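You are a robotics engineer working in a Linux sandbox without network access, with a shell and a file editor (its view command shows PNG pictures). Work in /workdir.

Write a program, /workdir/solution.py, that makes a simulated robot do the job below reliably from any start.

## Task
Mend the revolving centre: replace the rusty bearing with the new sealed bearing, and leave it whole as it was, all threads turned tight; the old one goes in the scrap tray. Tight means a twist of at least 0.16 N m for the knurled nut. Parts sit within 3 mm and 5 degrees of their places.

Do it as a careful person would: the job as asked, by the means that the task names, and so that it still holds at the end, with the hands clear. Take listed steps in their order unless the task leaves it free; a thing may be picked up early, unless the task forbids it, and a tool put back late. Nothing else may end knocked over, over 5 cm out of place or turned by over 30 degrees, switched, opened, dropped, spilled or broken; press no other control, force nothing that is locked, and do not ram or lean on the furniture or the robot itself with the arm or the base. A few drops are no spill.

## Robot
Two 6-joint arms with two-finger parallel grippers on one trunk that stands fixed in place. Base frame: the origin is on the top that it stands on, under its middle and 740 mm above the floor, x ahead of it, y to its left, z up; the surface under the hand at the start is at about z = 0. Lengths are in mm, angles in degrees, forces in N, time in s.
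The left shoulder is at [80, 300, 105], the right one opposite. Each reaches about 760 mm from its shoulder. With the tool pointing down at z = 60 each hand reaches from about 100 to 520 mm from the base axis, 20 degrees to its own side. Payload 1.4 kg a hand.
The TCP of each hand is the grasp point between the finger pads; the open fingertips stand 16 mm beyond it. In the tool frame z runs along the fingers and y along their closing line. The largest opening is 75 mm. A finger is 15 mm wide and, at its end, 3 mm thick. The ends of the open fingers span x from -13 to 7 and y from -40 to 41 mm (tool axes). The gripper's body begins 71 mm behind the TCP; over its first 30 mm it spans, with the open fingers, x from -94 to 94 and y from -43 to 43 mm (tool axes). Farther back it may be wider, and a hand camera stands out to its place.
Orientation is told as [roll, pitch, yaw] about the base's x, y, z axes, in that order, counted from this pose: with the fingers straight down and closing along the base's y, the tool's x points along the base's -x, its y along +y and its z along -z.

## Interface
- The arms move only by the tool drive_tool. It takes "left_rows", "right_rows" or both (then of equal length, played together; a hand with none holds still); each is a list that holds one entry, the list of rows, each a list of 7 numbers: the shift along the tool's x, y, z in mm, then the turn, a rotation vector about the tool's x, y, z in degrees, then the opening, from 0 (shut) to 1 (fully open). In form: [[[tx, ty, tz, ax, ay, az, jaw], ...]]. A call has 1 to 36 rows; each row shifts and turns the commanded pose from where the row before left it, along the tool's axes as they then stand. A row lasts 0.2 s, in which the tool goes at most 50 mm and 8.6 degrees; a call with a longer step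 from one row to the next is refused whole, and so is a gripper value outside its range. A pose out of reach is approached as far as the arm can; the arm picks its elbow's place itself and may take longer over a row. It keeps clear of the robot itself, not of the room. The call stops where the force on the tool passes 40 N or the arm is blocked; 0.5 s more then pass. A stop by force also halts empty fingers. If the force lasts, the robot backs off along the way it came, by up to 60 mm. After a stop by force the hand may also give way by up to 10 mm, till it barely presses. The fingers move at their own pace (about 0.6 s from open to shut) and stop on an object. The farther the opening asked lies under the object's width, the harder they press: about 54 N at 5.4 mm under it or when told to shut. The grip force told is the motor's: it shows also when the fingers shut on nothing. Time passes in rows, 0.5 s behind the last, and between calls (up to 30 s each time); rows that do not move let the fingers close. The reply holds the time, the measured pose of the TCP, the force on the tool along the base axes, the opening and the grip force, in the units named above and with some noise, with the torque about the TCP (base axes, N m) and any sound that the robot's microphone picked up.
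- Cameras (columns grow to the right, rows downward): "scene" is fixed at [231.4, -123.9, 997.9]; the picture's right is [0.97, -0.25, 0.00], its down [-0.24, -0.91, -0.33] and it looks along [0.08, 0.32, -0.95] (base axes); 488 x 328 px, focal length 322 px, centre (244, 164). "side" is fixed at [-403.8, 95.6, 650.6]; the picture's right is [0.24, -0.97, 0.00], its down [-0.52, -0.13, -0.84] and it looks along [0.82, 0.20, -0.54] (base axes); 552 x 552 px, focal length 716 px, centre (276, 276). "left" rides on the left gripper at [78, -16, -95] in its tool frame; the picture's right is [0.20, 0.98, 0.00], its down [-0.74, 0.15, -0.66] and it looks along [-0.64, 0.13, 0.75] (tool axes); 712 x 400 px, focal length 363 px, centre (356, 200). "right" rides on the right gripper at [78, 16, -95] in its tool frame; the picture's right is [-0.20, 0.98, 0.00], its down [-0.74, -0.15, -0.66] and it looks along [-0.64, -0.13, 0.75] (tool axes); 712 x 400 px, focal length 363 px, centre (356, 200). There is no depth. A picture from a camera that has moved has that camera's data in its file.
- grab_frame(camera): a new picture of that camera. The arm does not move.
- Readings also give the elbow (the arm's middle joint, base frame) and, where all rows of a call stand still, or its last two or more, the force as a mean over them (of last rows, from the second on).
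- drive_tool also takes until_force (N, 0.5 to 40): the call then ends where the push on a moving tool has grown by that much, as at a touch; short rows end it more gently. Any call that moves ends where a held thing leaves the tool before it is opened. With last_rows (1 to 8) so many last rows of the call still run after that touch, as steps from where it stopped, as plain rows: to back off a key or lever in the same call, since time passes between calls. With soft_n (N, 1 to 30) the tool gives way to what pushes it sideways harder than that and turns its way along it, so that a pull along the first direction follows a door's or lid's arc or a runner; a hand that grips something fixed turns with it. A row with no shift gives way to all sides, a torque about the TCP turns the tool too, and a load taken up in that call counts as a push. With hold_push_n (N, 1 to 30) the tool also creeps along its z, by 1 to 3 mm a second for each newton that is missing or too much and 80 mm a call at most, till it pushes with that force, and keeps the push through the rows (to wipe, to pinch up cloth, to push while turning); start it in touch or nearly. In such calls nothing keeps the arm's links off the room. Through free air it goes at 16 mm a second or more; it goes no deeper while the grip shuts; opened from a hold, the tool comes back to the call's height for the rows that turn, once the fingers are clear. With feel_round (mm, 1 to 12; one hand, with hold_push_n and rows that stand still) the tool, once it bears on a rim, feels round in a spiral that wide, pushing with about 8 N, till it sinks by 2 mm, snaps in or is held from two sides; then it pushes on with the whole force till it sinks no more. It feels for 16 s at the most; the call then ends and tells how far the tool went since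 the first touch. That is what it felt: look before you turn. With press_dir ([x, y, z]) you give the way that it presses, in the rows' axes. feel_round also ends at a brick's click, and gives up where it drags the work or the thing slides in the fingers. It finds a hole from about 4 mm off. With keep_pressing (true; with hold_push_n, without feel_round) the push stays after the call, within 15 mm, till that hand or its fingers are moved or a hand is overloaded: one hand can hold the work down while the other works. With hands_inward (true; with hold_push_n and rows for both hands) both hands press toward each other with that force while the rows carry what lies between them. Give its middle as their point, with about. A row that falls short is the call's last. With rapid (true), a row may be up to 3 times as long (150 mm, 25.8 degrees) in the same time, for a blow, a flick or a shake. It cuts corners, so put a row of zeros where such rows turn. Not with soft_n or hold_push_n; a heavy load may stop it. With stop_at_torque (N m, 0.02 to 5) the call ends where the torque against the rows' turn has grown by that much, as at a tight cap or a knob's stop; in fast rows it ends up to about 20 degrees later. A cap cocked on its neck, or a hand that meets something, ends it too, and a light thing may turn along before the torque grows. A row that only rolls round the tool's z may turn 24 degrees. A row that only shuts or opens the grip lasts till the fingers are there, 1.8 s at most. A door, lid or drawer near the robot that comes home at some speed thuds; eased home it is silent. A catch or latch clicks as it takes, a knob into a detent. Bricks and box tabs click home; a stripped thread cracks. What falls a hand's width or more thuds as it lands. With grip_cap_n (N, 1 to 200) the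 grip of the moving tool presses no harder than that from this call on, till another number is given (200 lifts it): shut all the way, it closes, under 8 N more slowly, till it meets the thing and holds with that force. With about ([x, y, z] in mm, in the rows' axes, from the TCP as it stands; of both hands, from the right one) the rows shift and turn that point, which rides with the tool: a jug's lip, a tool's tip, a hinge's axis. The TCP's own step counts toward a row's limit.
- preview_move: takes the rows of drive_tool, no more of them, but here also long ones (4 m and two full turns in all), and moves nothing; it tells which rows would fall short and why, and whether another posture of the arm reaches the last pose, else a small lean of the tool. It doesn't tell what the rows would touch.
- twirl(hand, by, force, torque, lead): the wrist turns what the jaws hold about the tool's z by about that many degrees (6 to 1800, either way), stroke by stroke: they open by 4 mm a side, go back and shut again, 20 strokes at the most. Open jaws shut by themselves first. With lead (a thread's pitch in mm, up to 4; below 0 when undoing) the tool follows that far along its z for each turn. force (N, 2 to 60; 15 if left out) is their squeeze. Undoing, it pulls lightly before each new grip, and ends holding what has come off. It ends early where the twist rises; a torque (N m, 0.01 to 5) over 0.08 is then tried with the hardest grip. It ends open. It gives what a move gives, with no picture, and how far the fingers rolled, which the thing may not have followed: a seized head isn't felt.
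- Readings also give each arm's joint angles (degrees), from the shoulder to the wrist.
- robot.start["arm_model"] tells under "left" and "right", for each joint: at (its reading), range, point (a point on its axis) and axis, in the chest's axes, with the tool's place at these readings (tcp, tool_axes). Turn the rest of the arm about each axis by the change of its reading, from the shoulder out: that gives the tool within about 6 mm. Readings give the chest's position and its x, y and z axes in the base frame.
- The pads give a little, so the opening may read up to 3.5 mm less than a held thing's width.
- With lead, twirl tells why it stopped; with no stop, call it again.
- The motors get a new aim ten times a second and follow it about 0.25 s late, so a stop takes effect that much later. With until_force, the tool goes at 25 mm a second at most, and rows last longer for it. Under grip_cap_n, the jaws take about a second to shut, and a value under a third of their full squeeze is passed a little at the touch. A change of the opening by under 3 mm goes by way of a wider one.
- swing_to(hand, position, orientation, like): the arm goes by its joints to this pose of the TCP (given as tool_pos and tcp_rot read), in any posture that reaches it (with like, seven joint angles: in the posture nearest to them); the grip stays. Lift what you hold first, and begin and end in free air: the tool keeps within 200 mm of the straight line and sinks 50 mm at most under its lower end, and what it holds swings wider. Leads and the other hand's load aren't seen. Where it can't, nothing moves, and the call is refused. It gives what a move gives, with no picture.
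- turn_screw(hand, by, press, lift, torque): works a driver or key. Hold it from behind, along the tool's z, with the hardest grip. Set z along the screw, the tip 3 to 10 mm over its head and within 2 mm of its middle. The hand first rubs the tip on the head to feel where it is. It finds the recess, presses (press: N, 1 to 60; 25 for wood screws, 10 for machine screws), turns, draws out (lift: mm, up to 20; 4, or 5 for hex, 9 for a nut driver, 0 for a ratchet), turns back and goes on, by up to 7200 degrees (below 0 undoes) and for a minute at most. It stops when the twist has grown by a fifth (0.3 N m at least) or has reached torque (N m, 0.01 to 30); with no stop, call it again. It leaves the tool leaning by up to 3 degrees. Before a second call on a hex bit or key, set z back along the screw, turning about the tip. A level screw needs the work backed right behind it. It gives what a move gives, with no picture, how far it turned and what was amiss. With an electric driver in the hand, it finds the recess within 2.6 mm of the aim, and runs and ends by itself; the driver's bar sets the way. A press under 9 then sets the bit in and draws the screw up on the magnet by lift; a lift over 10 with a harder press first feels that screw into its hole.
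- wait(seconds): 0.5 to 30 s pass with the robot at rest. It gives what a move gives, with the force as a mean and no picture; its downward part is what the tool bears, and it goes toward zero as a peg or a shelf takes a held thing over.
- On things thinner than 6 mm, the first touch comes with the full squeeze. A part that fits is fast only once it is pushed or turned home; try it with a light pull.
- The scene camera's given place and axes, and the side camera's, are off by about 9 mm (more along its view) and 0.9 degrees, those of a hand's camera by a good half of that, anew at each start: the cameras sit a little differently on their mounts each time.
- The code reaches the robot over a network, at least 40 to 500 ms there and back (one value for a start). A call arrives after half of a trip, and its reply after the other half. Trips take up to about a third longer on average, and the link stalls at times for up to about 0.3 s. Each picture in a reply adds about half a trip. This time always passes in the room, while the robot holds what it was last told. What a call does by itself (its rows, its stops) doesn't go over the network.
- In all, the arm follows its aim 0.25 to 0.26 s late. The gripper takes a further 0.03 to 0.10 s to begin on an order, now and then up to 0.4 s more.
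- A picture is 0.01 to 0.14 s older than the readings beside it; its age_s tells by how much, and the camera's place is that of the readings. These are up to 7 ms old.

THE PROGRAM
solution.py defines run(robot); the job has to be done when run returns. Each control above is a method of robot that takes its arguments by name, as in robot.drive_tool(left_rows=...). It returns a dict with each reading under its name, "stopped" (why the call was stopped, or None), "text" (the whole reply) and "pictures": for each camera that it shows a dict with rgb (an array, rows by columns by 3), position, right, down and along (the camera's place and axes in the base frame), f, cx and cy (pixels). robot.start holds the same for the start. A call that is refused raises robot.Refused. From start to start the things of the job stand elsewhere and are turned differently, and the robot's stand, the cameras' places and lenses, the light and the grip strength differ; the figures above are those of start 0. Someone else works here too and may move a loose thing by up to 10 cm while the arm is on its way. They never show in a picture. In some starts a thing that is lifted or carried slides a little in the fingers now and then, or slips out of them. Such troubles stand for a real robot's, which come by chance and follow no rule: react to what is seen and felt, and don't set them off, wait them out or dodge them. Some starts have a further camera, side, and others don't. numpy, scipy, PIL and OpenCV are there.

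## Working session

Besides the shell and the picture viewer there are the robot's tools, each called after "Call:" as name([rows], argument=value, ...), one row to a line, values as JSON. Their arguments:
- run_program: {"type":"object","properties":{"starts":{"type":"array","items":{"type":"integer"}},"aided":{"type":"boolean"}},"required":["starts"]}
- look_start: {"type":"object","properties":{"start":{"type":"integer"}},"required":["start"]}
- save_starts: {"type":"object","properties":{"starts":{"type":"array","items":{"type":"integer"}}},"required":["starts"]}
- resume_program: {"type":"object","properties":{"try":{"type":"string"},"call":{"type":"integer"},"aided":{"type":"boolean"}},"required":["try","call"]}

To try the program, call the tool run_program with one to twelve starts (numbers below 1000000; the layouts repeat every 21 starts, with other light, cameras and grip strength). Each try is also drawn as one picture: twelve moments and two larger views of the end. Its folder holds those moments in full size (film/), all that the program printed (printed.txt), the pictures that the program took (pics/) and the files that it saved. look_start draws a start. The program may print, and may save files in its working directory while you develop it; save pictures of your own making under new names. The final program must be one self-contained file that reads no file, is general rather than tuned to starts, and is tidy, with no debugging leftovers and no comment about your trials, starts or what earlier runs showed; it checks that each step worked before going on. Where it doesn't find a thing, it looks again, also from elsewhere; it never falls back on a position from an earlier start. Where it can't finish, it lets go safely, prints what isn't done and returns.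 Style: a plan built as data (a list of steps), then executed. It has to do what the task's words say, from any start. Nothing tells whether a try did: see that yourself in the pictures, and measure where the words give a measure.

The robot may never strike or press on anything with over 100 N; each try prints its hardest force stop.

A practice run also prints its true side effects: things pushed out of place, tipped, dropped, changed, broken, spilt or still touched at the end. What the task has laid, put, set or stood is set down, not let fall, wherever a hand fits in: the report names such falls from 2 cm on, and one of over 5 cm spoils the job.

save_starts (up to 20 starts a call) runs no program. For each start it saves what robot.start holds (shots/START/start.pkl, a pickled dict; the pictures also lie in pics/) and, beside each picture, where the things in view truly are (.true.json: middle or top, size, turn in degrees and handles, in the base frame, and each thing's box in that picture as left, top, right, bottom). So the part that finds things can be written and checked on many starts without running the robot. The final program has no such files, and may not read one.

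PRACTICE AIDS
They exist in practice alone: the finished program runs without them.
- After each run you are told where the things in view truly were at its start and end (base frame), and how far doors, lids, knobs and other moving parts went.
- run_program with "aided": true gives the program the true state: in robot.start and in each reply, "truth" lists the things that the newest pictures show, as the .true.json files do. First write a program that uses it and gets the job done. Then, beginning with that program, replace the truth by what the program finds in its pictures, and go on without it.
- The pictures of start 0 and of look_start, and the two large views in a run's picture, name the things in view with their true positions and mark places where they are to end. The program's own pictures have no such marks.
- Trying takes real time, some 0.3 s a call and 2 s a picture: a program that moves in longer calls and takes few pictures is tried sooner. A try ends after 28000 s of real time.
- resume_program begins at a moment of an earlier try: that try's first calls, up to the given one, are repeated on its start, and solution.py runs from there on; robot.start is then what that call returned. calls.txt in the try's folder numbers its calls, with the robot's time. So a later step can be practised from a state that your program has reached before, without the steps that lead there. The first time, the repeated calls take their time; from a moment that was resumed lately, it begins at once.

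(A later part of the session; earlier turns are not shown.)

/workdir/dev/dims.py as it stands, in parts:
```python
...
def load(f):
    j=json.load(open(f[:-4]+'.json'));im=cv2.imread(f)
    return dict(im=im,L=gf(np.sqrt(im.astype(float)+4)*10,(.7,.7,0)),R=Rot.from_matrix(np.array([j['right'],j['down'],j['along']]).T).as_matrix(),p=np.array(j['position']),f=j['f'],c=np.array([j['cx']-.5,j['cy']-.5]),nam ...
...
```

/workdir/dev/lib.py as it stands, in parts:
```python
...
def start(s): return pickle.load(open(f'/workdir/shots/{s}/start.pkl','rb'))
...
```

```bash
cd /workdir && cat src/d_arm.py dev/hooks.py dev/common.py dev/e3.py dev/e4.py dev/lib.py
```

```text
# --------------------------------------------------------------------- arm

FULL_OPENING = 75.0


class Setback(Exception):
    """A step didn't work."""


class Kinematics:
    """The arm's joints, by the model that the robot gives."""

    def __init__(self, model, chest):
        self.at, self.limits = np.array(model["at"]), np.array(model["range"]).T
        self.points, self.axes = np.add(model["point"], chest), np.array(model["axis"])
        axes = Rotation.from_matrix(np.transpose(model["tool_axes"])).as_matrix()
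        self.tool = pose(np.add(model["tcp"], chest), axes)
        self.root = self.points[0, :2]

    def forward(self, joints):
        """The tool's pose, its change with each joint, and a point on each joint."""
        moved, points, axes = np.eye(4), [], []
        for point, axis, angle in zip(self.points, self.axes, joints - self.at):
            points.append(carry(moved, point))
            axes.append(moved[:3, :3] @ axis)
            turned = turn(axis * angle)
            moved = moved @ pose(point - turned @ point, turned)
        tool, points = moved @ self.tool, np.array(points)
        return tool, np.c_[np.radians(np.cross(axes, tool[:3, 3] - points)), axes].T, points

    def inverse(self, goal):
        """The joint angles, limits aside, that put the tool there; None if it is too far."""
        joints = self.at.copy()
        joints[0] = heading(goal[:2, 3] - self.root) * self.axes[0, 2]
        for _ in range(25):
            tool, change, _ = self.forward(joints)
            miss = np.r_[goal[:3, 3] - tool[:3, 3], turn_vector(goal[:3, :3] @ tool[:3, :3].T)]
            if np.abs(miss).max() < 0.02:
                return joints
            step = np.linalg.lstsq(change, miss, rcond=1e-4)[0]
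            joints += step * min(1, 25 / np.abs(step).max())
        return None

    def leeway(self, joints):
        """How far the joints are from their limits."""
        if joints is None:
            return -np.inf
        return np.minimum(joints - self.limits[0], self.limits[1] - joints)[self.axes.any(axis=1)].min()


class Lean:
    """How the hand's true tilt (about x and y) and height differ from the readings.

    It is learnt from the pictures, as offsets of the joints plus a part that
    changes smoothly from place to place, plus the joints' play.
    """
    OFFSETS = np.array([1.5, 1.5, 0.0, 1.5, 3.0, 3.0, 3.0])
    SMOOTH, EXTENT, PLAY = np.array([0.6, 0.6, 2.0]), 120.0, np.array([0.3, 0.3, 0.8])

    def __init__(self, kinematics):
        self.kinematics = kinematics
        self.postures, self.values, self.covariance = [], np.zeros(0), np.zeros((0, 0))

    def posture(self, joints):
        tool, change, _ = self.kinematics.forward(joints)
        return tool[:3, 3], change[[3, 4, 2]] * self.OFFSETS

    def shared(self, one, others):
        blocks = [one[1] @ other[1].T
                  + np.diag(self.SMOOTH ** 2) * np.exp(-0.5 * (norm(one[0] - other[0]) / self.EXTENT) ** 2)
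                  for other in others]
        return np.hstack([np.zeros((3, 0))] + blocks)

    def expect(self, joints):
        """The mean and covariance of the difference at these joint angles."""
        here = self.posture(joints)
        shared = self.shared(here, self.postures)
        gain = np.linalg.solve(self.covariance, shared.T).T
        return gain @ self.values, self.shared(here, [here]) - gain @ shared.T + np.diag(self.PLAY ** 2)

    def learn(self, joints, value, doubt):
        here = self.posture(joints)
        shared = self.shared(here, self.postures)
        own = self.shared(here, [here]) + np.diag(self.PLAY ** 2) + doubt
        self.covariance = np.block([[self.covariance, shared.T], [shared, own]])
        self.postures.append(here)
        self.values = np.r_[self.values, value]

    @staticmethod
    def applied(tool, lean):
        return pose(tool[:3, 3] + lean[2] * UP, turn((lean[0], lean[1], 0)) @ tool[:3, :3])


class Arm:
    """One arm with its gripper and camera. Goals are true poses; `aim` is the command, as read."""
    WIGGLE = np.array([1.6, -2.0, 0.0, 2.6, -1.6, 1.4, 0.0])

    def __init__(self, robot, side):
        self.robot, self.side, self.reply = robot, side, robot.start
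        self.kinematics = Kinematics(robot.start["arm_model"][side], robot.start["chest position"])
        self.lean = Lean(self.kinematics)
        self.aim, self.opening = self.read_pose, FULL_OPENING
        self.mount = inv(self.read_pose) @ View(robot.start["pictures"][side]).pose

    def reading(self, name):
        return np.array(self.reply[f"{self.side}_{name}"], float)

    @property
    def read_pose(self):
        axes = Rotation.from_euler("xyz", self.reading("tcp_rot"), degrees=True).as_matrix()
        return pose(self.reading("tool_pos"), axes @ FINGERS_DOWN)

    @property
    def joints(self):
        return self.reading("joint angles")

    @property
    def width(self):
        return float(self.reading("grip_width"))

    @property
    def tool(self):
        return Lean.applied(self.read_pose, self.lean.expect(self.joints)[0])

    def as_read(self, goal):
        joints = self.kinematics.inverse(goal)
        return Lean.applied(goal, -self.lean.expect(self.joints if joints is None else joints)[0])

    def follow(self, aims, **options):
        """Drive through the aims, a row each; tell whether the call was stopped."""
        for first in range(0, len(aims), 36):
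            rows = []
            for aim in aims[first:first + 36]:
                step, self.aim = inv(self.aim) @ aim, aim
                rows.append(np.r_[step[:3, 3], turn_vector(step[:3, :3]), self.opening / FULL_OPENING].tolist())
            self.reply = self.robot.drive_tool(**{f"{self.side}_rows": [rows]}, **options)
            if self.reply["stopped"]:
                self.aim = self.read_pose
                return True
        return False

    @staticmethod
    def between(start, end, pace):
        """Aims on the straight way, at most `pace` apart."""
        shift, swing = end[:3, 3] - start[:3, 3], turn_vector(end[:3, :3] @ start[:3, :3].T)
        count = int(max(norm(shift) / pace, norm(swing) / 7)) + 1
        return [pose(start[:3, 3] + share * shift, turn(share * swing) @ start[:3, :3])
                for share in np.arange(1, count + 1) / count]

    def wiggle(self, aim, count=14):
        """A dying swing of all joints about the aim, which frees them of their friction."""
        change = self.kinematics.forward(self.joints)[1] @ self.WIGGLE
        swings = [change * (-1) ** row * (1 - 0.75 * row / count) for row in range(count)]
        return [pose(aim[:3, 3] + swing[:3], turn(swing[3:]) @ aim[:3, :3]) for swing in swings] + [aim]

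    def move(self, goal, pace=20, **options):
        return self.follow(self.between(self.aim, self.as_read(goal), pace), **options)

    def settle(self, goal, tolerance=1.0, pace=15):
        """Move to the goal in free air and correct the aim till the hand rests there."""
        goal = self.as_read(goal)
        for _ in range(4):
            stopped = self.follow(self.between(self.aim, goal, pace) + self.wiggle(goal))
            self.aim = self.read_pose
            if stopped or norm(self.aim[:3, 3] - goal[:3, 3]) < tolerance:
                return stopped
        return False

    def grip(self, opening, **options):
        self.opening = opening
        self.follow([self.aim] * 4, **options)

    def twirl(self, **options):
        self.reply = self.robot.twirl(hand=self.side, **options)
        self.aim = self.read_pose

    def view(self):
        view = View(self.robot.grab_frame(camera=self.side)["pictures"][self.side])
        view.pose = self.tool @ self.mount
        view.blockers = [(Fingers(self.width), inv(self.mount))]
        return view

    def calibrate(self):
        """Find how the camera sits on the hand, from the open fingers in its picture."""
        view = self.view()
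        view.blockers = []
        fit = view.find(Fingers(self.width),
                        lambda guess: inv(self.mount @ pose(guess[:3] * (3.5, 3.5, 7), turn(0.4 * guess[3:]))),
                        np.outer(np.linspace(-4, 4, 41), np.eye(6)[2]), 45, kept=8)
        if fit.score > 0.6:
            self.mount = inv(fit.pose)
        return fit.score > 0.6

    def sight(self, view, shape, expected, doubt, yaw_doubt=4.0, least_score=0.5):
        """The pose of an upright thing near the expected one, or None. It also teaches the lean."""
        read, (lean, covariance) = self.read_pose, self.lean.expect(self.joints)
        spread = np.linalg.cholesky(covariance)

        def thing(guess):
            return shifted(expected @ standing(0, 0, 0, yaw_doubt * guess[5]), (*doubt * guess[3:5], 0))

        def place(guess):
            return inv(Lean.applied(read, lean + spread @ guess[:3]) @ self.mount) @ thing(guess)

        count = int(6 * doubt + 6 * spread[2, 2])
        fit = view.find(shape, place, scattered(count, np.ones(6)), int(15 + 3 * doubt), 3 + count // 25)
        if fit.score < least_score or norm(fit.guess[:3]) > 6:
            return None
        after = inv(inv(fit.information + np.eye(6))[:3, :3])
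        alone = inv(after - 0.999 * np.eye(3))
        self.lean.learn(self.joints, lean + spread @ alone @ after @ fit.guess[:3], spread @ alone @ spread.T)
        return thing(fit.guess)


# ---- dev hooks
import pickle as _pk,os as _os
np.set_printoptions(precision=1,suppress=True,linewidth=200)
_LOG=[];_N=[0]
def _name(shape):
    if isinstance(shape,Stack): return '+'.join(_name(s) for s,_ in shape.layers)
    return next((k for k,v in globals().items() if v is shape),type(shape).__name__)
_vi=View.__init__
def _init(s,p):
    _vi(s,p);_N[0]+=1;s.n=_N[0];s.pic=p
View.__init__=_init
_vf=View.find
def _find(s,shape,place,*a,**k):
    f=_vf(s,shape,place,*a,**k);_os.makedirs('v',exist_ok=True)
    if not _os.path.exists(f'v/{s.n}.png'): cv2.imwrite(f'v/{s.n}.png',np.ascontiguousarray(s.pic['rgb'][...,::-1]))
    pack=lambda x:('F',x.half*2) if isinstance(x,Fingers) else ('S',[(pack(a),z) for a,z in x.layers]) if isinstance(x,Stack) else ('N',_name(x))
    _LOG.append(dict(n=s.n,pic={k:v for k,v in s.pic.items() if k!='rgb'},cam=s.pose,name=_name(shape),shape=pack(shape),pose=f.pose,score=f.score,guess=f.guess,info=f.information,blockers=[(pack(a),T) for a,T in s.blockers],**getattr(s,'extra',{})))
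    _pk.dump(_LOG,open('fits.pkl','wb'))
    print(f'    fit#{len(_LOG)-1} v{s.n} {_name(shape)} {f.score:.2f} g',f.guess)
    return f
View.find=_find
_av=Arm.view
def _view(s,*a,**k):
    v=_av(s,*a,**k);v.extra=dict(read=s.read_pose,joints=s.joints,mount=s.mount,side=s.side,width=s.width);return v
Arm.view=_view
_as=Arm.sight
def _sight(s,*a,**k):
    T=_as(s,*a,**k);print('    sight',None if T is None else T[:3,3],'tool',s.tool[:3,3],'lean',s.lean.expect(s.joints)[0]);return T
Arm.sight=_sight
class _Robot:
    def __init__(s,r): s.r=r;s.start=r.start;s.Refused=r.Refused;s.n=0
    def __getattr__(s,name):
        def call(**k):
            s.n+=1;r=getattr(s.r,name)(**k);s.truth=r.get('truth')
            if name in('grab_frame','preview_move'): return r
            h=k.get('hand','right' if 'right_rows' in k else 'left');rows=k.pop(h+'_rows',[[]])[0];k.pop('hand',0)
            extra={a:str(b)[:75] for a,b in r.items() if not a.startswith('stopped in') and a not in('text','t','truth','pictures','chest position','chest axes') and not a.startswith(('left_','right_')) and 'joints allow' not in a and b}
            print(f'  c{s.n} t{r["t"]:.0f} {h[0]} {name[:5]}{len(rows)}',k or '',np.array(r[h+'_tool_pos']),np.array(r[h+'_tcp_rot']),'F',np.array(r[h+'_ft_force']),'Tz',r[h+'_wrist_torque'][2],'w',r[h+'_grip_width'],r[h+'_grasp_force'],extra or '')
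            return r
        return call
def tru(robot,*names):
    for t in robot.truth or []:
        if any(n in t['name'] for n in names): print('    TRUE',t['name'],t['centre'],t['size'],'yaw',t['yaw'],'tilt',t['tilt'])
_run=run
def run(robot): _run(_Robot(robot))
def down(xy,z,yaw): return pose((*xy,z),turn((0,0,yaw))@FINGERS_DOWN)
def swing(a,c,z0,z1,y0,y1,**k):
    n=int(abs(y1-y0)/8)+1
    aims=[a.as_read(down(c,z0+(z1-z0)*i/n,y0+(y1-y0)*i/n)) for i in range(n+1)]
    return a.follow(a.between(a.aim,aims[0],10)+aims[1:],**k)
def resumed(robot,s,runs):
    now=robot.start;robot.start=_pk.load(open(f'/workdir/shots/{s}/start.pkl','rb'))
    a=Arm(robot,'left')
    for run in runs:
      for f in _pk.load(open(f'/workdir/runs/{run}/fits.pkl','rb')):
        if f['name'].startswith('Foot') and f['score']>.5:
            a.mount=f['mount'];T=f['read']@f['mount']@f['pose'];z=T[:3,2]
            w=np.degrees(np.cross(z,UP));h=(inv(T)@f['read'])[2,3]
            a.lean.learn(f['joints'],np.r_[w[:2],h-f['read'][2,3]],np.eye(3)*.1)
    a.reply=robot.wait(seconds=.5);a.aim=a.read_pose;a.opening=0 if a.reading('grasp_force')>3 else a.width
    return a
def down(xy,z,yaw): return pose((*xy,z),turn((0,0,yaw))@FINGERS_DOWN)
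def swing(a,c,z0,z1,y0,y1,**k):
    n=int(abs(y1-y0)/8)+1
    aims=[a.as_read(down(c,z0+(z1-z0)*i/n,y0+(y1-y0)*i/n)) for i in range(n+1)]
    return a.follow(a.between(a.aim,aims[0],10)+aims[1:],**k)
def run(robot):
    T={t['name']:t for t in robot.start['truth']}
    a=Arm(robot,'left');c=np.array(T['cone head']['centre'][:2]);yaw=heading(c-a.kinematics.root)
    a.move(down((300,290),150,0));a.move(down(c,150,yaw));a.settle(down(c,150,yaw),5)
    print(a.calibrate(),a.mount[:3,3])
    full=Stack((Foot(),0),(CONE,59),(NUT,100));low=Stack((Foot(),0),(CONE,59))
    C=a.sight(a.view(),full,standing(*c,0,T['cone head']['yaw']),12)
    for z in (135,119):
        a.settle(down(C[:2,3],z,yaw));C=a.sight(a.view(),full,C,2)
    h=100;y=yaw;a.opening=45
    for i in range(20):
        swing(a,C[:2,3],h+20,h+20,y,yaw-90)
        a.settle(down(C[:2,3],h+19,yaw-90),2.5)
        v=a.view();v.blockers.append((NUT,inv(v.pose)@C@standing(0,0,h)));C=a.sight(v,low,C,2);v.blockers.pop()
        cam=a.tool@a.mount
        f=v.find(NUT,lambda g:inv(cam)@C@standing(g[0]*.3,g[1]*.3,h+g[2]*1.5),scattered(3,np.ones(3)),8);h+=f.guess[2]*1.5;print('h',h)
        a.settle(down(C[:2,3],h+19,yaw-90),1.2)
        a.grip(0,grip_cap_n=35)
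        swing(a,C[:2,3],h+19,h+19.7,yaw-90,yaw+90);y=yaw+90
        z=a.tool[2,3]
        a.move(down(C[:2,3],h+19.7+14,y),4)
        a.view();tru(robot,'nut')
        if a.tool[2,3]-z>5: break
        a.move(down(C[:2,3],h+19.7,y),7)
        a.grip(45)
def run(robot):
    a=resumed(robot,0,['006_start0']);c=(289,126.6);yaw=-36
    a.move(down(c,150,54),6);swing(a,c,150,150,54,yaw);a.settle(down(c,145,yaw),3);a.view()
    def put(xy,y):
        a.move(down(xy,150,y));a.move(down(xy,50,y));a.settle(down(xy,35,y),3);a.view()
        a.move(down(xy,5,y),3,until_force=6);tru(robot,'nut','cone');a.follow([a.aim]*3);a.grip(75);tru(robot,'nut','cone');a.view()
        a.move(down(xy,60,y));a.settle(down(xy,60,y),5);a.view();a.move(down(xy,150,y))
    def looks():
        for z,y,d in((150,yaw,0),(130,yaw,40),(130,yaw+60,20),(130,yaw-60,20),(110,yaw,0)):
            g=down(c,z,y)@pose((d,0,0));a.settle(g,9);a.view()
    def take(z):
        a.settle(down(c,z,yaw));a.view();a.grip(0,grip_cap_n=35);a.view();a.move(down(c,150,yaw),4);a.settle(down(c,145,yaw),5);a.view();tru(robot,'rust','cone')
    put((250,20),-56);a.move(down(c,150,yaw));looks();take(79)
    put((170,110),-60);a.move(down(c,150,yaw));looks();tru(robot,'rust')
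    z=[t for t in robot.truth if 'rust' in t['name']][0]['foot_top_z'][0];take(z+19)
    put((401,318),3);a.move(down(c,150,yaw));looks()
import os;os.environ['OMP_NUM_THREADS']='1'
import sys,json,glob,pickle,time
sys.path[:0]=['/workdir']
for _f in sorted(glob.glob('/workdir/src/*.py')): exec(compile(open(_f).read(),_f,'exec'))
from zoom import zoom,mont
np.set_printoptions(precision=2,suppress=True,linewidth=200)
def pic(f):
    j=json.load(open(f[:-4]+'.json'));j['rgb']=cv2.imread(f)[...,::-1].copy();return j
def start(s): return pickle.load(open(f'/workdir/shots/{s}/start.pkl','rb'))
def truth(s): return {t['name']:t for t in json.load(open(f'/workdir/shots/{s}/pics/000_scene.true.json'))['things']}
def overlay(v,items,w=260,h=230,s=2.,label=None):
    pts=[]
    for shape,T in items:
        e=v.visible(shape,T,[b for b in v.blockers if b[0] is not shape]);uv,n=v.drawn(e,T);k=v.within(uv)
        if k.sum()==0: continue
        d,g=v.nearest_edges(uv[k],n[k],e[k,6],1.5);pts+=list(zip(uv[k],(abs(d)<.8)&(g>1.2)))
    uv=np.array([p[0] for p in pts]) if pts else v.centre[None];c=(uv.min(0)+uv.max(0))/2;W,H=v.size;w=min(w,W);h=min(h,H)
    x0,y0=int(np.clip(c[0]-w/2,0,W-w)),int(np.clip(c[1]-h/2,0,H-h));a=zoom(v.rgb[...,::-1],x0,y0,x0+w,y0+h,s,grid=0)
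    for q,ok in pts: cv2.circle(a,tuple(int(z*8) for z in (q-[x0,y0]+.5)*s-.5),6,(0,255,0) if ok else (0,0,255),-1,cv2.LINE_AA,3)
    if label: cv2.putText(a,str(label),(3,14),0,.45,(0,255,255),1,cv2.LINE_AA)
    return a
def bundle(obs,D,build,fixed=(),reaches=(3,3,2,2,1.5,1.5,1.5),sig=3):
    """obs: dicts with view, place, guess, key; build(D,key)->shape. Refines the sizes D with all poses."""
    names=[k for k in D if k not in fixed];D0=dict(D)
    for reach in reaches:
        H=np.eye(len(names))/sig**2;b=-np.array([D[k]-D0[k] for k in names])/sig**2;sc=[]
        for o in obs:
            v,place=o['view'],o['place'];shape=build(D,o.get('key'))
            f=v.refine(shape,place,o['guess'],(reach,reach));g=o['guess']=f.guess;T=f.pose;o['fit']=f;sc.append(f.score)
            eye=inv(T)[:3,3];all_=shape.edges(eye);e=v.visible(shape,T,v.blockers);e=e[v.within(v.drawn(e,T)[0])]
            uv,n=v.drawn(e,T);d,s=v.nearest_edges(uv,n,e[:,6],reach)
            w=2*s**2/(s**2+9)/(1+(d/reach*3)**2)
            A=np.einsum('ni,nik->nk',n,v.motion(e[:,:3],place,g));B=[]
            from scipy.spatial import cKDTree
            for k in names:
                e2=build({**D,k:D[k]+1e-3},o.get('key')).edges(eye);dist,i=cKDTree(e2).query(e)
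                B.append(((v.pixels(carry(T,e2[i,:3]))-uv)*n).sum(1)/1e-3*(dist<.1))
            B=np.array(B).T;K=inv(A.T@(w[:,None]*A)+np.eye(len(g)));C=B.T@(w[:,None]*A)
            H+=B.T@(w[:,None]*B)-C@K@C.T;b+=B.T@(w*d)-C@K@(A.T@(w*d)-g)
        for k,x in zip(names,np.linalg.solve(H,b)): D[k]+=x
    print('score',np.mean(sc).round(3),np.min(sc).round(3),' '.join(f'{k}={D[k]:.2f}({s:.2f})' for k,s in zip(names,np.sqrt(np.diag(inv(H))))))
```

View /workdir/start0/pics/000_scene.png

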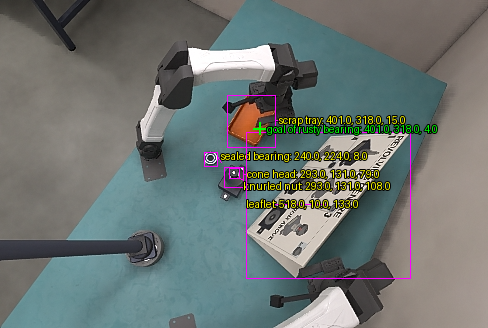

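View /workdir/runs/007_start0/film.png

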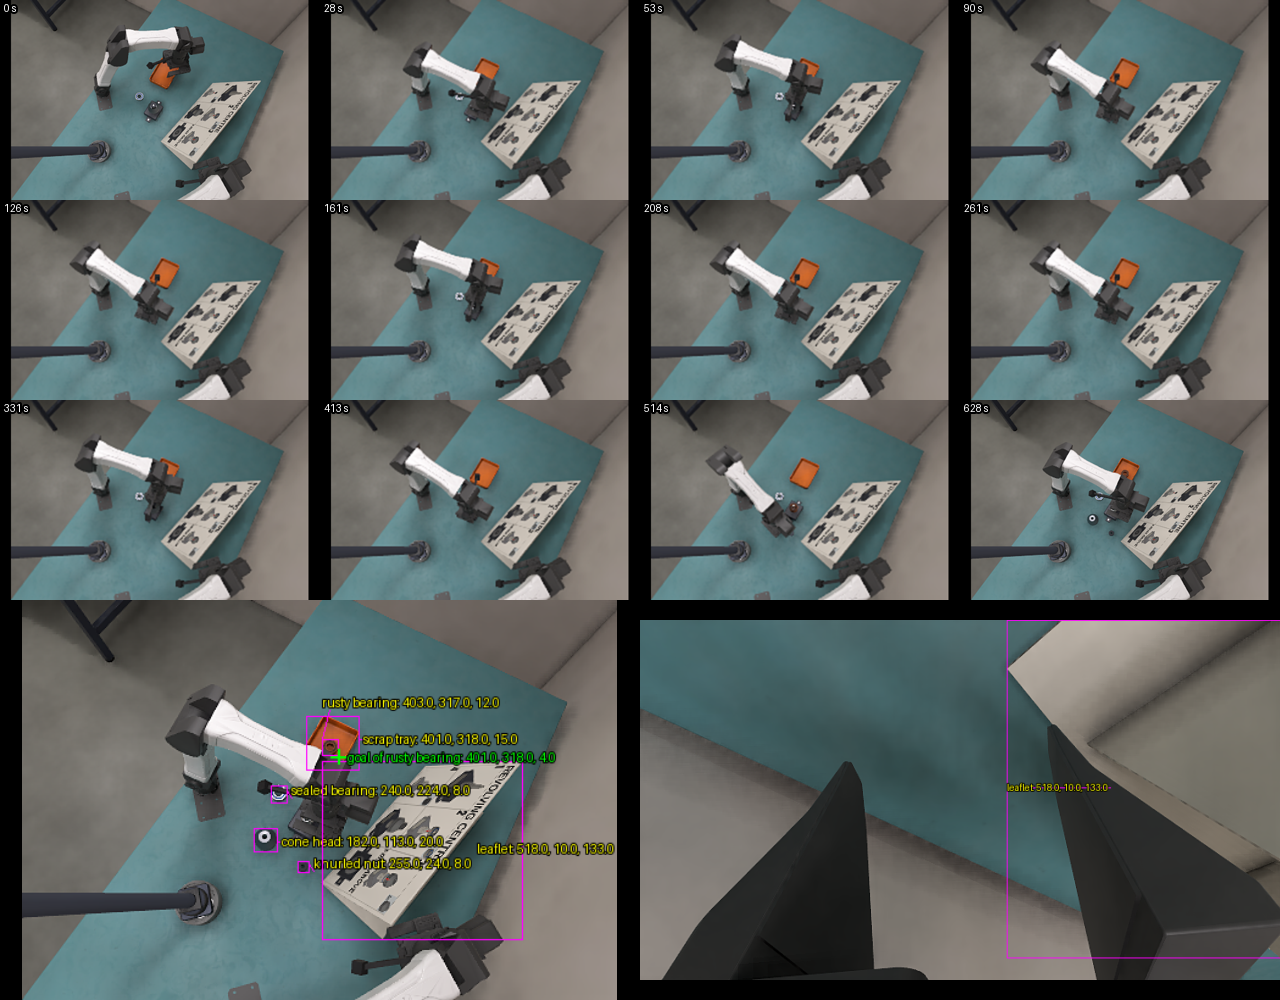

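```bash
cd /workdir && ls runs runs/007_start0 runs/007_start0/pics | head -120 && cat runs/007_start0/printed.txt | cut -c1-220 | head -130; cat shots/0/pics/000_scene.true.json | head -c 4000; cat zoom.py mont.py summ.py
```

```text
runs:
003_start0
004_start0
004_start1
005_start0
006_start0
007_start0

runs/007_start0:
calls.txt
film
film.png
pics
printed.txt
solution.py

runs/007_start0/pics:
192_left.json
192_left.png
198_left.json
198_left.png
203_left.json
203_left.png
207_left.json
207_left.png
210_left.json
210_left.png
215_left.json
215_left.png
217_left.json
217_left.png
219_left.json
219_left.png
221_left.json
221_left.png
223_left.json
223_left.png
226_left.json
226_left.png
228_left.json
228_left.png
232_left.json
232_left.png
238_left.json
238_left.png
242_left.json
242_left.png
245_left.json
245_left.png
249_left.json
249_left.png
251_left.json
251_left.png
254_left.json
254_left.png
256_left.json
256_left.png
258_left.json
258_left.png
260_left.json
260_left.png
262_left.json
262_left.png
266_left.json
266_left.png
271_left.json
271_left.png
275_left.json
275_left.png
278_left.json
278_left.png
283_left.json
283_left.png
285_left.json
285_left.png
287_left.json
287_left.png
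289_left.json
289_left.png
291_left.json
291_left.png
  c1 t421 l wait0 {'seconds': 0.5} [287.3 127.4 134.3] [-1.   3.4 53.2] F [ 0.  -0.3 -1.4] Tz -0.02 w 24.7 31.6 
  c2 t422 l drive3  [289.8 126.5 149.2] [-1.8  3.7 53.4] F [-0.6 -0.1 -1.9] Tz -0.03 w 24.7 31.4 
  c3 t426 l drive13  [288.8 126.7 154.6] [ -4.2  -3.  -33. ] F [-2.9  2.5 -2.2] Tz 0.0 w 24.7 31.3 
  c4 t430 l drive16  [289.9 125.7 150.1] [ -4.2  -2.9 -35.2] F [-1.3  0.7 -1. ] Tz 0.03 w 24.7 31.3 
  c5 t433 l drive16  [288.7 125.9 143.2] [ -4.2  -1.6 -36. ] F [ 0.9  0.4 -0.9] Tz 0.02 w 24.7 31.6 
  c7 t435 l drive6  [249.9  19.6 149.3] [ -4.5  -2.5 -55.2] F [-2.9  4.3 -2.8] Tz 0.03 w 24.7 31.0 
  c8 t437 l drive6  [249.1  19.5  57.7] [ -4.4  -1.9 -55.6] F [-0.4 -0.2  0.7] Tz 0.06 w 24.7 31.5 
  c9 t441 l drive16  [249.1  19.4  35.1] [ -4.3  -1.9 -55.8] F [-0.5 -0.4 -0.9] Tz 0.03 w 24.7 31.6 
  c11 t444 l drive11 {'until_force': 6} [249.5  17.2  17.4] [ -4.2  -2.4 -55.9] F [-0.1 -0.3  0.3] Tz -0.01 w 24.7 32.1 {'stopped': "stopped in row 11 (left hand): the force on the tool changed by as much as was asked; t
    TRUE cone head [293.0, 131.0, 79.0] [55.0, 55.0, 40.0] yaw -135.0 tilt 0
    TRUE knurled nut [256.0, 22.0, 8.0] [26.0, 26.0, 16.0] yaw 84.0 tilt 1
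  c12 t446 l drive3  [248.1  19.2  17.5] [ -4.2  -1.9 -56. ] F [-2.9  3.7 -0.5] Tz 0.02 w 24.7 31.3 
  c13 t447 l drive4  [248.1  19.1  17.6] [ -4.2  -1.9 -56. ] F [-2.6  2.4 -0.3] Tz 0.02 w 74.9 0.0 
    TRUE cone head [293.0, 131.0, 79.0] [55.0, 55.0, 40.0] yaw -135.0 tilt 0
    TRUE knurled nut [255.0, 24.0, 8.0] [26.0, 26.0, 16.0] yaw 84.0 tilt 0
  c15 t449 l drive3  [248.3  20.8  47. ] [ -4.2   0.2 -56. ] F [-0.2  0.  -1.5] Tz 0.02 w 74.9 0.0 
  c16 t453 l drive16  [249.6  20.7  55.8] [ -3.7  -0.3 -56.1] F [ 1.  -1.5  0.6] Tz 0.0 w 74.9 0.1 
  c18 t454 l drive5  [253.2  18.4 139. ] [ -3.7  -1.4 -56. ] F [-0.1  0.5 -1.4] Tz -0.01 w 74.9 0.0 
  c19 t456 l drive6  [291.8 128.2 147.7] [ -3.6  -1.1 -36.8] F [ 3.2 -2.4  2.7] Tz 0.04 w 74.9 0.1 
  c20 t460 l drive16  [289.6 129.  147.6] [ -3.7  -1.5 -36.6] F [ 1.2 -1.  -0.5] Tz -0.03 w 74.9 0.1 
  c22 t465 l drive18  [257.1 150.5 128.3] [ -4.1  -1.8 -36. ] F [-1.6  2.  -2. ] Tz -0.04 w 74.9 0.1 
  c24 t470 l drive24  [271.1 116.9 131.2] [-3.8  2.4 24. ] F [-0.3  0.1 -0.3] Tz -0.03 w 74.9 0.1 
  c26 t478 l drive33  [289.8 146.9 126.3] [ -1.1  -4.2 -95.4] F [-1.8  1.6 -1.6] Tz 0.03 w 74.9 0.0 
  c28 t483 l drive24  [288.7 126.8 109.2] [ -4.   -1.8 -36.7] F [-2.   0.4 -0.8] Tz -0.02 w 74.9 0.1 
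  c30 t488 l drive18  [289.  126.9  76.4] [ -4.1  -1.6 -36. ] F [-1.9  0.8 -0.5] Tz 0.01 w 74.9 0.2 
  c32 t490 l drive4 {'grip_cap_n': 35} [288.8 126.6  76.5] [ -4.1  -1.6 -36. ] F [-1.4  0.8  0.3] Tz -0.03 w 54.3 32.5 
  c34 t495 l drive18  [290.2 126.1 139. ] [ -4.1  -1.1 -36. ] F [-2.   0.8 -6. ] Tz -0.04 w 54.3 31.8 
  c35 t498 l drive16  [290.6 125.  137. ] [ -4.   -1.3 -36. ] F [-1.6  0.9 -4.1] Tz -0.04 w 54.3 31.9 
  c36 t502 l drive16  [290.3 126.3 141.4] [ -4.   -1.2 -35.9] F [ 0.1 -0.2 -4.1] Tz -0.06 w 54.3 32.1 
    TRUE cone head [296.0, 130.0, 143.0] [55.0, 55.0, 40.0] yaw -135.0 tilt 0
    TRUE rusty bearing [293.0, 131.0, 66.0] [42.0, 42.0, 16.0] yaw -135.0 tilt 0
  c38 t504 l drive7  [172.  105.2 149.5] [ -4.1  -2.  -58.9] F [ 1.  -2.7 -2.5] Tz -0.02 w 54.3 32.7 
  c39 t506 l drive6  [167.8 110.5  55.4] [ -4.1  -2.  -58.8] F [-0.1 -0.6 -1.2] Tz 0.04 w 54.3 32.8 
  c40 t510 l drive16  [167.9 110.6  35.3] [ -3.6  -2.  -59.3] F [-0.1  1.2 -2.7] Tz 0.04 w 54.3 31.8 
  c41 t514 l drive16  [171.6 110.7  31.9] [ -3.8  -1.5 -59.8] F [-0.9  0.2 -5.1] Tz 0.03 w 54.3 32.6 
  c43 t517 l drive10 {'until_force': 6} [172.5 107.   18.4] [ -3.7  -2.4 -60. ] F [ 1.  -0.6  0.5] Tz 0.0 w 54.3 32.4 {'stopped': "stopped in row 9 (left hand): the force on the tool changed by as much as was asked; the 
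    TRUE cone head [182.0, 113.0, 20.0] [55.0, 55.0, 40.0] yaw -159.0 tilt 1
    TRUE knurled nut [255.0, 24.0, 8.0] [26.0, 26.0, 16.0] yaw 84.0 tilt 0
  c44 t518 l drive3  [172.7 107.5  18.4] [ -3.8  -2.3 -59.9] F [ 0.8 -1.2  0.4] Tz 0.06 w 54.3 32.6 
  c45 t520 l drive4  [172.3 107.3  18.4] [ -3.8  -2.3 -60. ] F [-0.5 -0.7  0.4] Tz 0.03 w 74.5 0.1 
    TRUE cone head [182.0, 113.0, 20.0] [55.0, 55.0, 40.0] yaw -159.0 tilt 0
    TRUE knurled nut [255.0, 24.0, 8.0] [26.0, 26.0, 16.0] yaw 84.0 tilt 0
  c47 t521 l drive2  [170.5 110.4  52.1] [ -3.8  -1.5 -60.1] F [-0.1  0.1 -1.8] Tz -0.03 w 74.5 0.1 
  c48 t525 l drive16  [168.4 113.   56.6] [ -3.9  -0.9 -60.2] F [-0.1  0.3 -0.1] Tz 0.01 w 74.5 0.0 
  c50 t527 l drive5  [172.2 107.2 141.2] [ -3.8  -1.6 -60.3] F [ 0.4 -0.1 -2.3] Tz -0.03 w 74.5 0.1 
  c51 t529 l drive7  [288.3 126.6 147.6] [ -3.7  -2.3 -37.1] F [-3.4  2.2 -2.6] Tz -0.02 w 74.5 0.1 
  c52 t532 l drive16  [289.4 126.1 148.7] [ -4.   -1.8 -36.4] F [0.5 0.1 0.4] Tz -0.01 w 74.5 0.0 
  c54 t537 l drive19  [255.1 150.7 126.4] [ -4.2  -1.1 -35.9] F [ 0.3 -0.7 -0.7] Tz -0.05 w 74.5 0.1 
  c56 t543 l drive24  [270.8 117.3 132.7] [-3.9  2.3 23.9] F [-0.6  0.2 -1.3] Tz -0.07 w 74.5 0.0 
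  c58 t550 l drive33  [291.2 146.9 125.9] [ -1.   -4.2 -95.1] F [-0.5  1.4 -1.6] Tz 0.01 w 74.5 0.1 
  c60 t556 l drive24  [289.1 126.1 108.6] [ -4.   -1.8 -36.8] F [-0.9 -0.3  0.5] Tz -0.02 w 74.5 0.1 
    TRUE rusty bearing [293.0, 131.0, 66.0] [42.0, 42.0, 16.0] yaw -135.0 tilt 0
  c62 t560 l drive18  [289.  127.2  74.5] [ -3.9  -1.4 -35.9] F [-2.1  0.3  0.5] Tz -0.03 w 74.5 0.1 
  c64 t563 l drive4 {'grip_cap_n': 35} [288.9 126.8  74.6] [ -4.   -1.5 -35.9] F [-0.3 -0.5 -0.1] Tz -0.05 w 41.3 31.0 
  c66 t568 l drive19  [288.8 126.7 139.8] [ -4.   -0.6 -35.9] F [-1.5  1.  -2.9] Tz 0.01 w 41.3 31.3 
  c67 t572 l drive16  [289.1 127.2 140.8] [ -4.1  -1.3 -35.8] F [ 0.6 -0.7 -0.3] Tz -0.04 w 41.3 31.7 
    TRUE cone head [182.0, 113.0, 20.0] [55.0, 55.0, 40.0] yaw -159.0 tilt 0
    TRUE rusty bearing [293.0, 131.0, 132.0] [42.0, 42.0, 16.0] yaw -135.0 tilt 0
  c69 t575 l drive12  [398.9 319.8 150.3] [-3.5 -2.5  2.8] F [-4.8 -1.1 -2.7] Tz 0.0 w 41.3 32.1 
  c70 t577 l drive6  [399.5 319.3  58.3] [-3.6 -2.2  2.9] F [-0.1  0.1  0.7] Tz -0.04 w 41.3 32.1 
  c71 t580 l drive16  [398.  317.6  36. ] [-3.9 -1.8  3. ] F [-4.3  0.8 -1.2] Tz -0.03 w 41.3 31.4 
  c72 t584 l drive16  [402.5 317.8  33.5] [-4.  -1.7  3. ] F [-0.8  0.1  0. ] Tz -0.04 w 41.3 31.4 
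  c74 t587 l drive11 {'until_force': 6} [404.  318.1  21.1] [-4.  -2.7  3.1] F [-1.   0.2  0.9] Tz 0.02 w 41.3 31.7 {'stopped': "stopped in row 11 (left hand): the force on the tool changed by as much as was asked; the c
    TRUE cone head [182.0, 113.0, 20.0] [55.0, 55.0, 40.0] yaw -159.0 tilt 0
    TRUE knurled nut [255.0, 24.0, 8.0] [26.0, 26.0, 16.0] yaw 84.0 tilt 0
  c75 t589 l drive3  [402.  317.9  21.4] [-4.  -2.1  3.2] F [-2.   0.2 -0.9] Tz -0.03 w 41.3 31.8 
  c76 t590 l drive4  [401.8 317.8  21.4] [-4.  -2.1  3.2] F [-2.6 -0.7  0. ] Tz -0.04 w 75.1 0.0 
    TRUE cone head [182.0, 113.0, 20.0] [55.0, 55.0, 40.0] yaw -159.0 tilt 0
    TRUE knurled nut [255.0, 24.0, 8.0] [26.0, 26.0, 16.0] yaw 84.0 tilt 0
  c78 t591 l drive2  [399.7 317.6  47.2] [-4.  -0.1  3.2] F [-0.5 -0.7 -1.9] Tz -0.01 w 75.1 0.1 
  c79 t595 l drive16  [399.1 317.6  55.6] [-4.  -0.2  3.2] F [ 1.4  0.2 -0.6] Tz -0.03 w 75.1 0.0 
  c81 t597 l drive5  [405.4 317.4 144.8] [-3.9 -2.   3.2] F [-2.2 -0.1 -1.9] Tz -0.06 w 75.1 0.1 
  c82 t600 l drive12  [290.2 127.1 146.5] [ -4.5  -0.9 -35.8] F [ 2.2 -1.4  1. ] Tz -0.06 w 75.1 0.0 
  c83 t604 l drive16  [289.9 125.9 148.6] [ -3.9  -1.6 -36. ] F [-2.4  1.5 -3.1] Tz -0.05 w 75.1 0.1 
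  c85 t609 l drive19  [257.7 149.4 127.6] [ -3.9  -1.6 -35.8] F [ 0.1 -0.6 -0.5] Tz 0.0 w 75.1 0.1 
  c87 t614 l drive24  [269.6 119.  130.9] [-3.6  2.4 23.8] F [-1.4  0.7 -0.5] Tz -0.04 w 75.1 0.0 
  c89 t622 l drive33  [291.4 146.7 125.9] [ -1.   -4.3 -95.3] F [-1.7  0.6 -1. ] Tz 0.03 w 75.1 0.1 
  c91 t628 l drive24  [289.1 126.3 108.8] [ -4.1  -1.8 -36.8] F [-0.4 -0.2  0. ] Tz -0.05 w 75.1 0.1 
{"time_s": 0.0, "things": [{"name": "sealed bearing", "centre": [240.0, 224.0, 8.0], "size": [42.0, 42.0, 16.0], "yaw": 142.0, "tilt": 0, "foot_top_z": [0.0, 16.0], "box": [204, 152, 217, 166]}, {"name": "cone head", "centre": [293.0, 131.0, 79.0], "size": [55.0, 55.0, 40.0], "yaw": -135.0, "tilt": 0, "foot_top_z": [59.0, 99.0], "box": [224, 167, 243, 187]}, {"name": "knurled nut", "centre": [293.0, 131.0, 108.0], "size": [26.0, 26.0, 16.0], "yaw": -135.0, "tilt": 0, "foot_top_z": [100.0, 116.0], "box": [229, 168, 239, 178]}, {"name": "scrap", "top": [401.0, 318.0, 4.0], "size": [144.0, 104.0], "yaw": -132.0}, {"name": "scrap tray", "centre": [401.0, 318.0, 15.0], "size": [150.0, 110.0, 30.0], "yaw": -132.0, "tilt": 0, "foot_top_z": [0.0, 30.0], "box": [227, 95, 275, 147]}, {"name": "leaflet", "centre": [518.0, 10.0, 133.0], "size": [420.0, 193.0, 265.0], "yaw": -147.0, "tilt": 0, "foot_top_z": [0.0, 265.0], "box": [246, 132, 410, 278]}]}import sys,cv2,numpy as np
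from mont import mont
def zoom(f,x0,y0,x1,y1,s,gamma=0.65,grid=20):
    a=cv2.imread(f) if isinstance(f,str) else f
    a=(255*(a[y0:y1,x0:x1]/255.)**gamma).astype(np.uint8)
    a=cv2.resize(a,None,fx=s,fy=s,interpolation=cv2.INTER_CUBIC)
    if grid:
        for x in range(-(-x0//grid)*grid,x1,grid):
            X=int((x-x0+.5)*s);cv2.line(a,(X,0),(X,6),(0,255,255));cv2.putText(a,str(x),(X-10,18),0,.35,(0,255,255))
        for y in range(-(-y0//grid)*grid,y1,grid):
            Y=int((y-y0+.5)*s);cv2.line(a,(0,Y),(6,Y),(0,255,255));cv2.putText(a,str(y),(8,Y+4),0,.35,(0,255,255))
    return a
if __name__=='__main__':
    out,cols=sys.argv[1],int(sys.argv[2]);x0,y0,x1,y1=map(int,sys.argv[3:7]);s=float(sys.argv[7])
    mont([zoom(f,x0,y0,x1,y1,s) for f in sys.argv[8:]],cols,out)
import sys,cv2,numpy as np
def mont(ims,cols,out,scale=1,labels=None):
    ims=[cv2.imread(i) if isinstance(i,str) else i for i in ims]
    ims=[cv2.resize(i,None,fx=scale,fy=scale,interpolation=cv2.INTER_CUBIC if scale>1 else cv2.INTER_AREA) for i in ims]
    h=max(i.shape[0] for i in ims);w=max(i.shape[1] for i in ims)
    rows=-(-len(ims)//cols)
    M=np.zeros((rows*h,cols*w,3),np.uint8)
    for k,i in enumerate(ims):
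        if labels: cv2.putText(i,str(labels[k]),(4,16),0,0.5,(0,255,255),1,cv2.LINE_AA)
        M[k//cols*h:k//cols*h+i.shape[0],k%cols*w:k%cols*w+i.shape[1]]=i
    cv2.imwrite(out,M)
if __name__=='__main__':
    out,cols,scale=sys.argv[1],int(sys.argv[2]),float(sys.argv[3])
    f=sys.argv[4:]
    mont(f,cols,out,scale,['/'.join([x.split('/')[-3],x.split('/')[-1]]) if x.count('/')>1 else x for x in f])
import pickle,json,sys,numpy as np
for s in range(0,40):
    d=pickle.load(open(f'shots/{s}/start.pkl','rb'))
    t=json.load(open(f'shots/{s}/pics/000_scene.true.json'))['things']
    print(s,list(d['pictures']),d['left_tool_pos'],d['right_tool_pos'],d['pictures']['scene']['position'],d['pictures']['scene']['f'],d['pictures']['scene']['rgb'].shape,d['pictures']['left']['f'],d['pictures']['left']['rgb'].shape)
    print('   ',' | '.join(f"{x['name']} {[int(v) for v in x.get('centre',x.get('top'))]} {[int(v) for v in x['size']]} {x['yaw']}" for x in t if x['name']!='scrap'))
```

```bash
cd /workdir && python3 - <<'E'
import pickle,json,numpy as np
for s in range(0,21):
    d=pickle.load(open(f'shots/{s}/start.pkl','rb'))
    t={x['name']:x for x in json.load(open(f'shots/{s}/pics/000_scene.true.json'))['things']}
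    f=lambda n:([int(v) for v in t[n]['centre'][:2]],int(t[n]['yaw'])) if n in t else None
    print(s,'side' in d['pictures'],[int(v) for v in d['left_tool_pos']],[int(v) for v in d['right_tool_pos']],'C',f('cone head'),'B',f('sealed bearing'),'T',f('scrap tray'),'L',f('leaflet'))
print(json.dumps(d['arm_model']['left']))
print([k for k in d])
E
cat runs/007_start0/pics/192_left.json; python3 mont.py v/m.png 3 0.7 runs/007_start0/pics/{192,198,207,215,223,226,232,238,251,260,262,266}_left.png
```

```text
0 True [397, 293, 114] [388, -219, 122] C ([293, 131], -135) B ([240, 224], 142) T ([401, 318], -132) L ([518, 10], -147)
1 True [397, 294, 115] [387, -219, 121] C ([364, 202], -135) B ([229, 244], 72) T ([460, 441], -143) L ([609, 56], -148)
2 True [397, 295, 120] [397, -294, 115] C ([265, 250], -90) B ([345, 157], 10) T ([332, 455], -96) L ([566, 237], -98)
3 True [397, 293, 115] [387, -219, 122] C ([265, 50], -90) B ([123, -179], 45) T ([261, 283], -59) L ([515, -34], -100)
4 True [397, 294, 129] [398, -293, 124] C ([265, 250], -90) B ([215, 98], 103) T ([188, 511], -115) L ([521, 117], -84)
5 True [305, 294, 122] [397, -294, 122] C ([265, 200], -90) B ([256, 93], 35) T ([292, 488], -102) L ([528, 126], -72)
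6 True [397, 294, 128] [398, -294, 123] C ([265, 300], -90) B ([286, 70], -163) T ([276, 518], -91) L ([560, 281], -76)
7 True [398, 294, 114] [387, -219, 122] C ([364, 202], -135) B ([244, 167], 41) T ([506, 325], -122) L ([622, 69], -145)
8 True [398, 294, 124] [397, -295, 118] C ([265, 250], -90) B ([87, 52], -157) T ([151, 469], -78) L ([553, 243], -87)
9 True [305, 295, 130] [397, -295, 122] C ([215, 300], -90) B ([124, 56], 125) T ([201, 588], -80) L ([449, 311], -92)
10 True [398, 293, 128] [397, -294, 122] C ([265, 300], -90) B ([333, 234], 91) T ([293, 503], -124) L ([533, 311], -87)
11 True [398, 294, 124] [397, -294, 118] C ([265, 250], -90) B ([170, 200], 52) T ([152, 483], -94) L ([566, 256], -84)
12 True [388, 220, 144] [398, -294, 121] C ([215, 300], -90) B ([149, 217], 159) T ([267, 547], -60) L ([484, 408], -94)
13 True [398, 294, 117] [388, -220, 125] C ([293, 131], -135) B ([196, 122], -56) T ([534, 289], -140) L ([547, -21], -147)
14 True [388, 220, 129] [398, -294, 122] C ([265, 250], -90) B ([335, 0], -134) T ([288, 488], -72) L ([518, 157], -80)
15 True [396, 294, 107] [299, -242, 125] C ([293, 131], -135) B ([188, 92], 134) T ([436, 339], -105) L ([424, -85], -156)
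16 True [397, 294, 115] [398, -294, 123] C ([265, 200], -90) B ([242, 65], 35) T ([302, 455], -83) L ([550, 243], -103)
17 True [397, 294, 129] [397, -294, 122] C ([265, 300], -90) B ([345, 202], 143) T ([307, 539], -60) L ([529, 248], -87)
18 True [397, 294, 124] [397, -294, 118] C ([265, 250], -90) B ([95, 125], 173) T ([214, 405], -114) L ([544, 340], -80)
19 True [397, 294, 124] [397, -293, 118] C ([265, 300], -90) B ([305, 129], 71) T ([141, 539], -96) L ([536, 321], -90)
20 True [397, 295, 115] [397, -294, 122] C ([265, 200], -90) B ([325, 122], 45) T ([242, 386], -83) L ([528, 224], -89)
{"at": [0.45, 25.23, 0.0, 75.98, 79.44, 89.47, 0.71], "range": [[-148.0, 173.0], [-88.0, 118.0], [0.0, 0.0], [2.0, 175.0], [-88.0, 88.0], [2.0, 178.0], [-118.0, 118.0]], "point": [[60.0, 300.0, -40.9], [80.0, 299.8, 0.0], [80.0, 299.8, 0.0], [192.5, 298.9, 238.9], [444.5, 297.0, 250.1], [483.2, 296.7, 175.6], [443.3, 296.7, 140.8]], "axis": [[0.0, 0.0, -1.0], [0.0078, 1.0, 0.0], [0.0, 0.0, 0.0], [0.0078, 1.0, 0.0], [0.0078, 1.0, 0.0], [0.9999, -0.0078, -0.0113], [0.0114, 0.0092, 0.9999]], "slides": [false, false, false, false, false, false, false], "tcp": [397.8, 295.3, 10.3], "tool_axes": [[-0.9999, -0.0046, 0.0115], [-0.0047, 0.9999, -0.0092], [-0.0114, -0.0092, -0.9999]]}
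['stopped', 'text', 't', 'left_tool_pos', 'left_tcp_rot', 'left_ft_force', 'left_wrist_torque', 'left_grip_width', 'left_grasp_force', 'left_joint angles', 'left_elbow', 'right_tool_pos', 'right_tcp_rot', 'right_ft_force', 'right_wrist_torque', 'right_grip_width', 'right_grasp_force', 'right_joint angles', 'right_elbow', 'chest position', 'chest axes', 'pictures', 'arm_model']
{"position": [256.0, 61.6, 233.0], "right": [-0.9057, 0.4238, -0.003], "down": [0.3345, 0.7192, 0.6089], "along": [0.2603, 0.5506, -0.7932], "f": 363.0, "cx": 356.0, "cy": 200.0, "age_s": 0.029}
```

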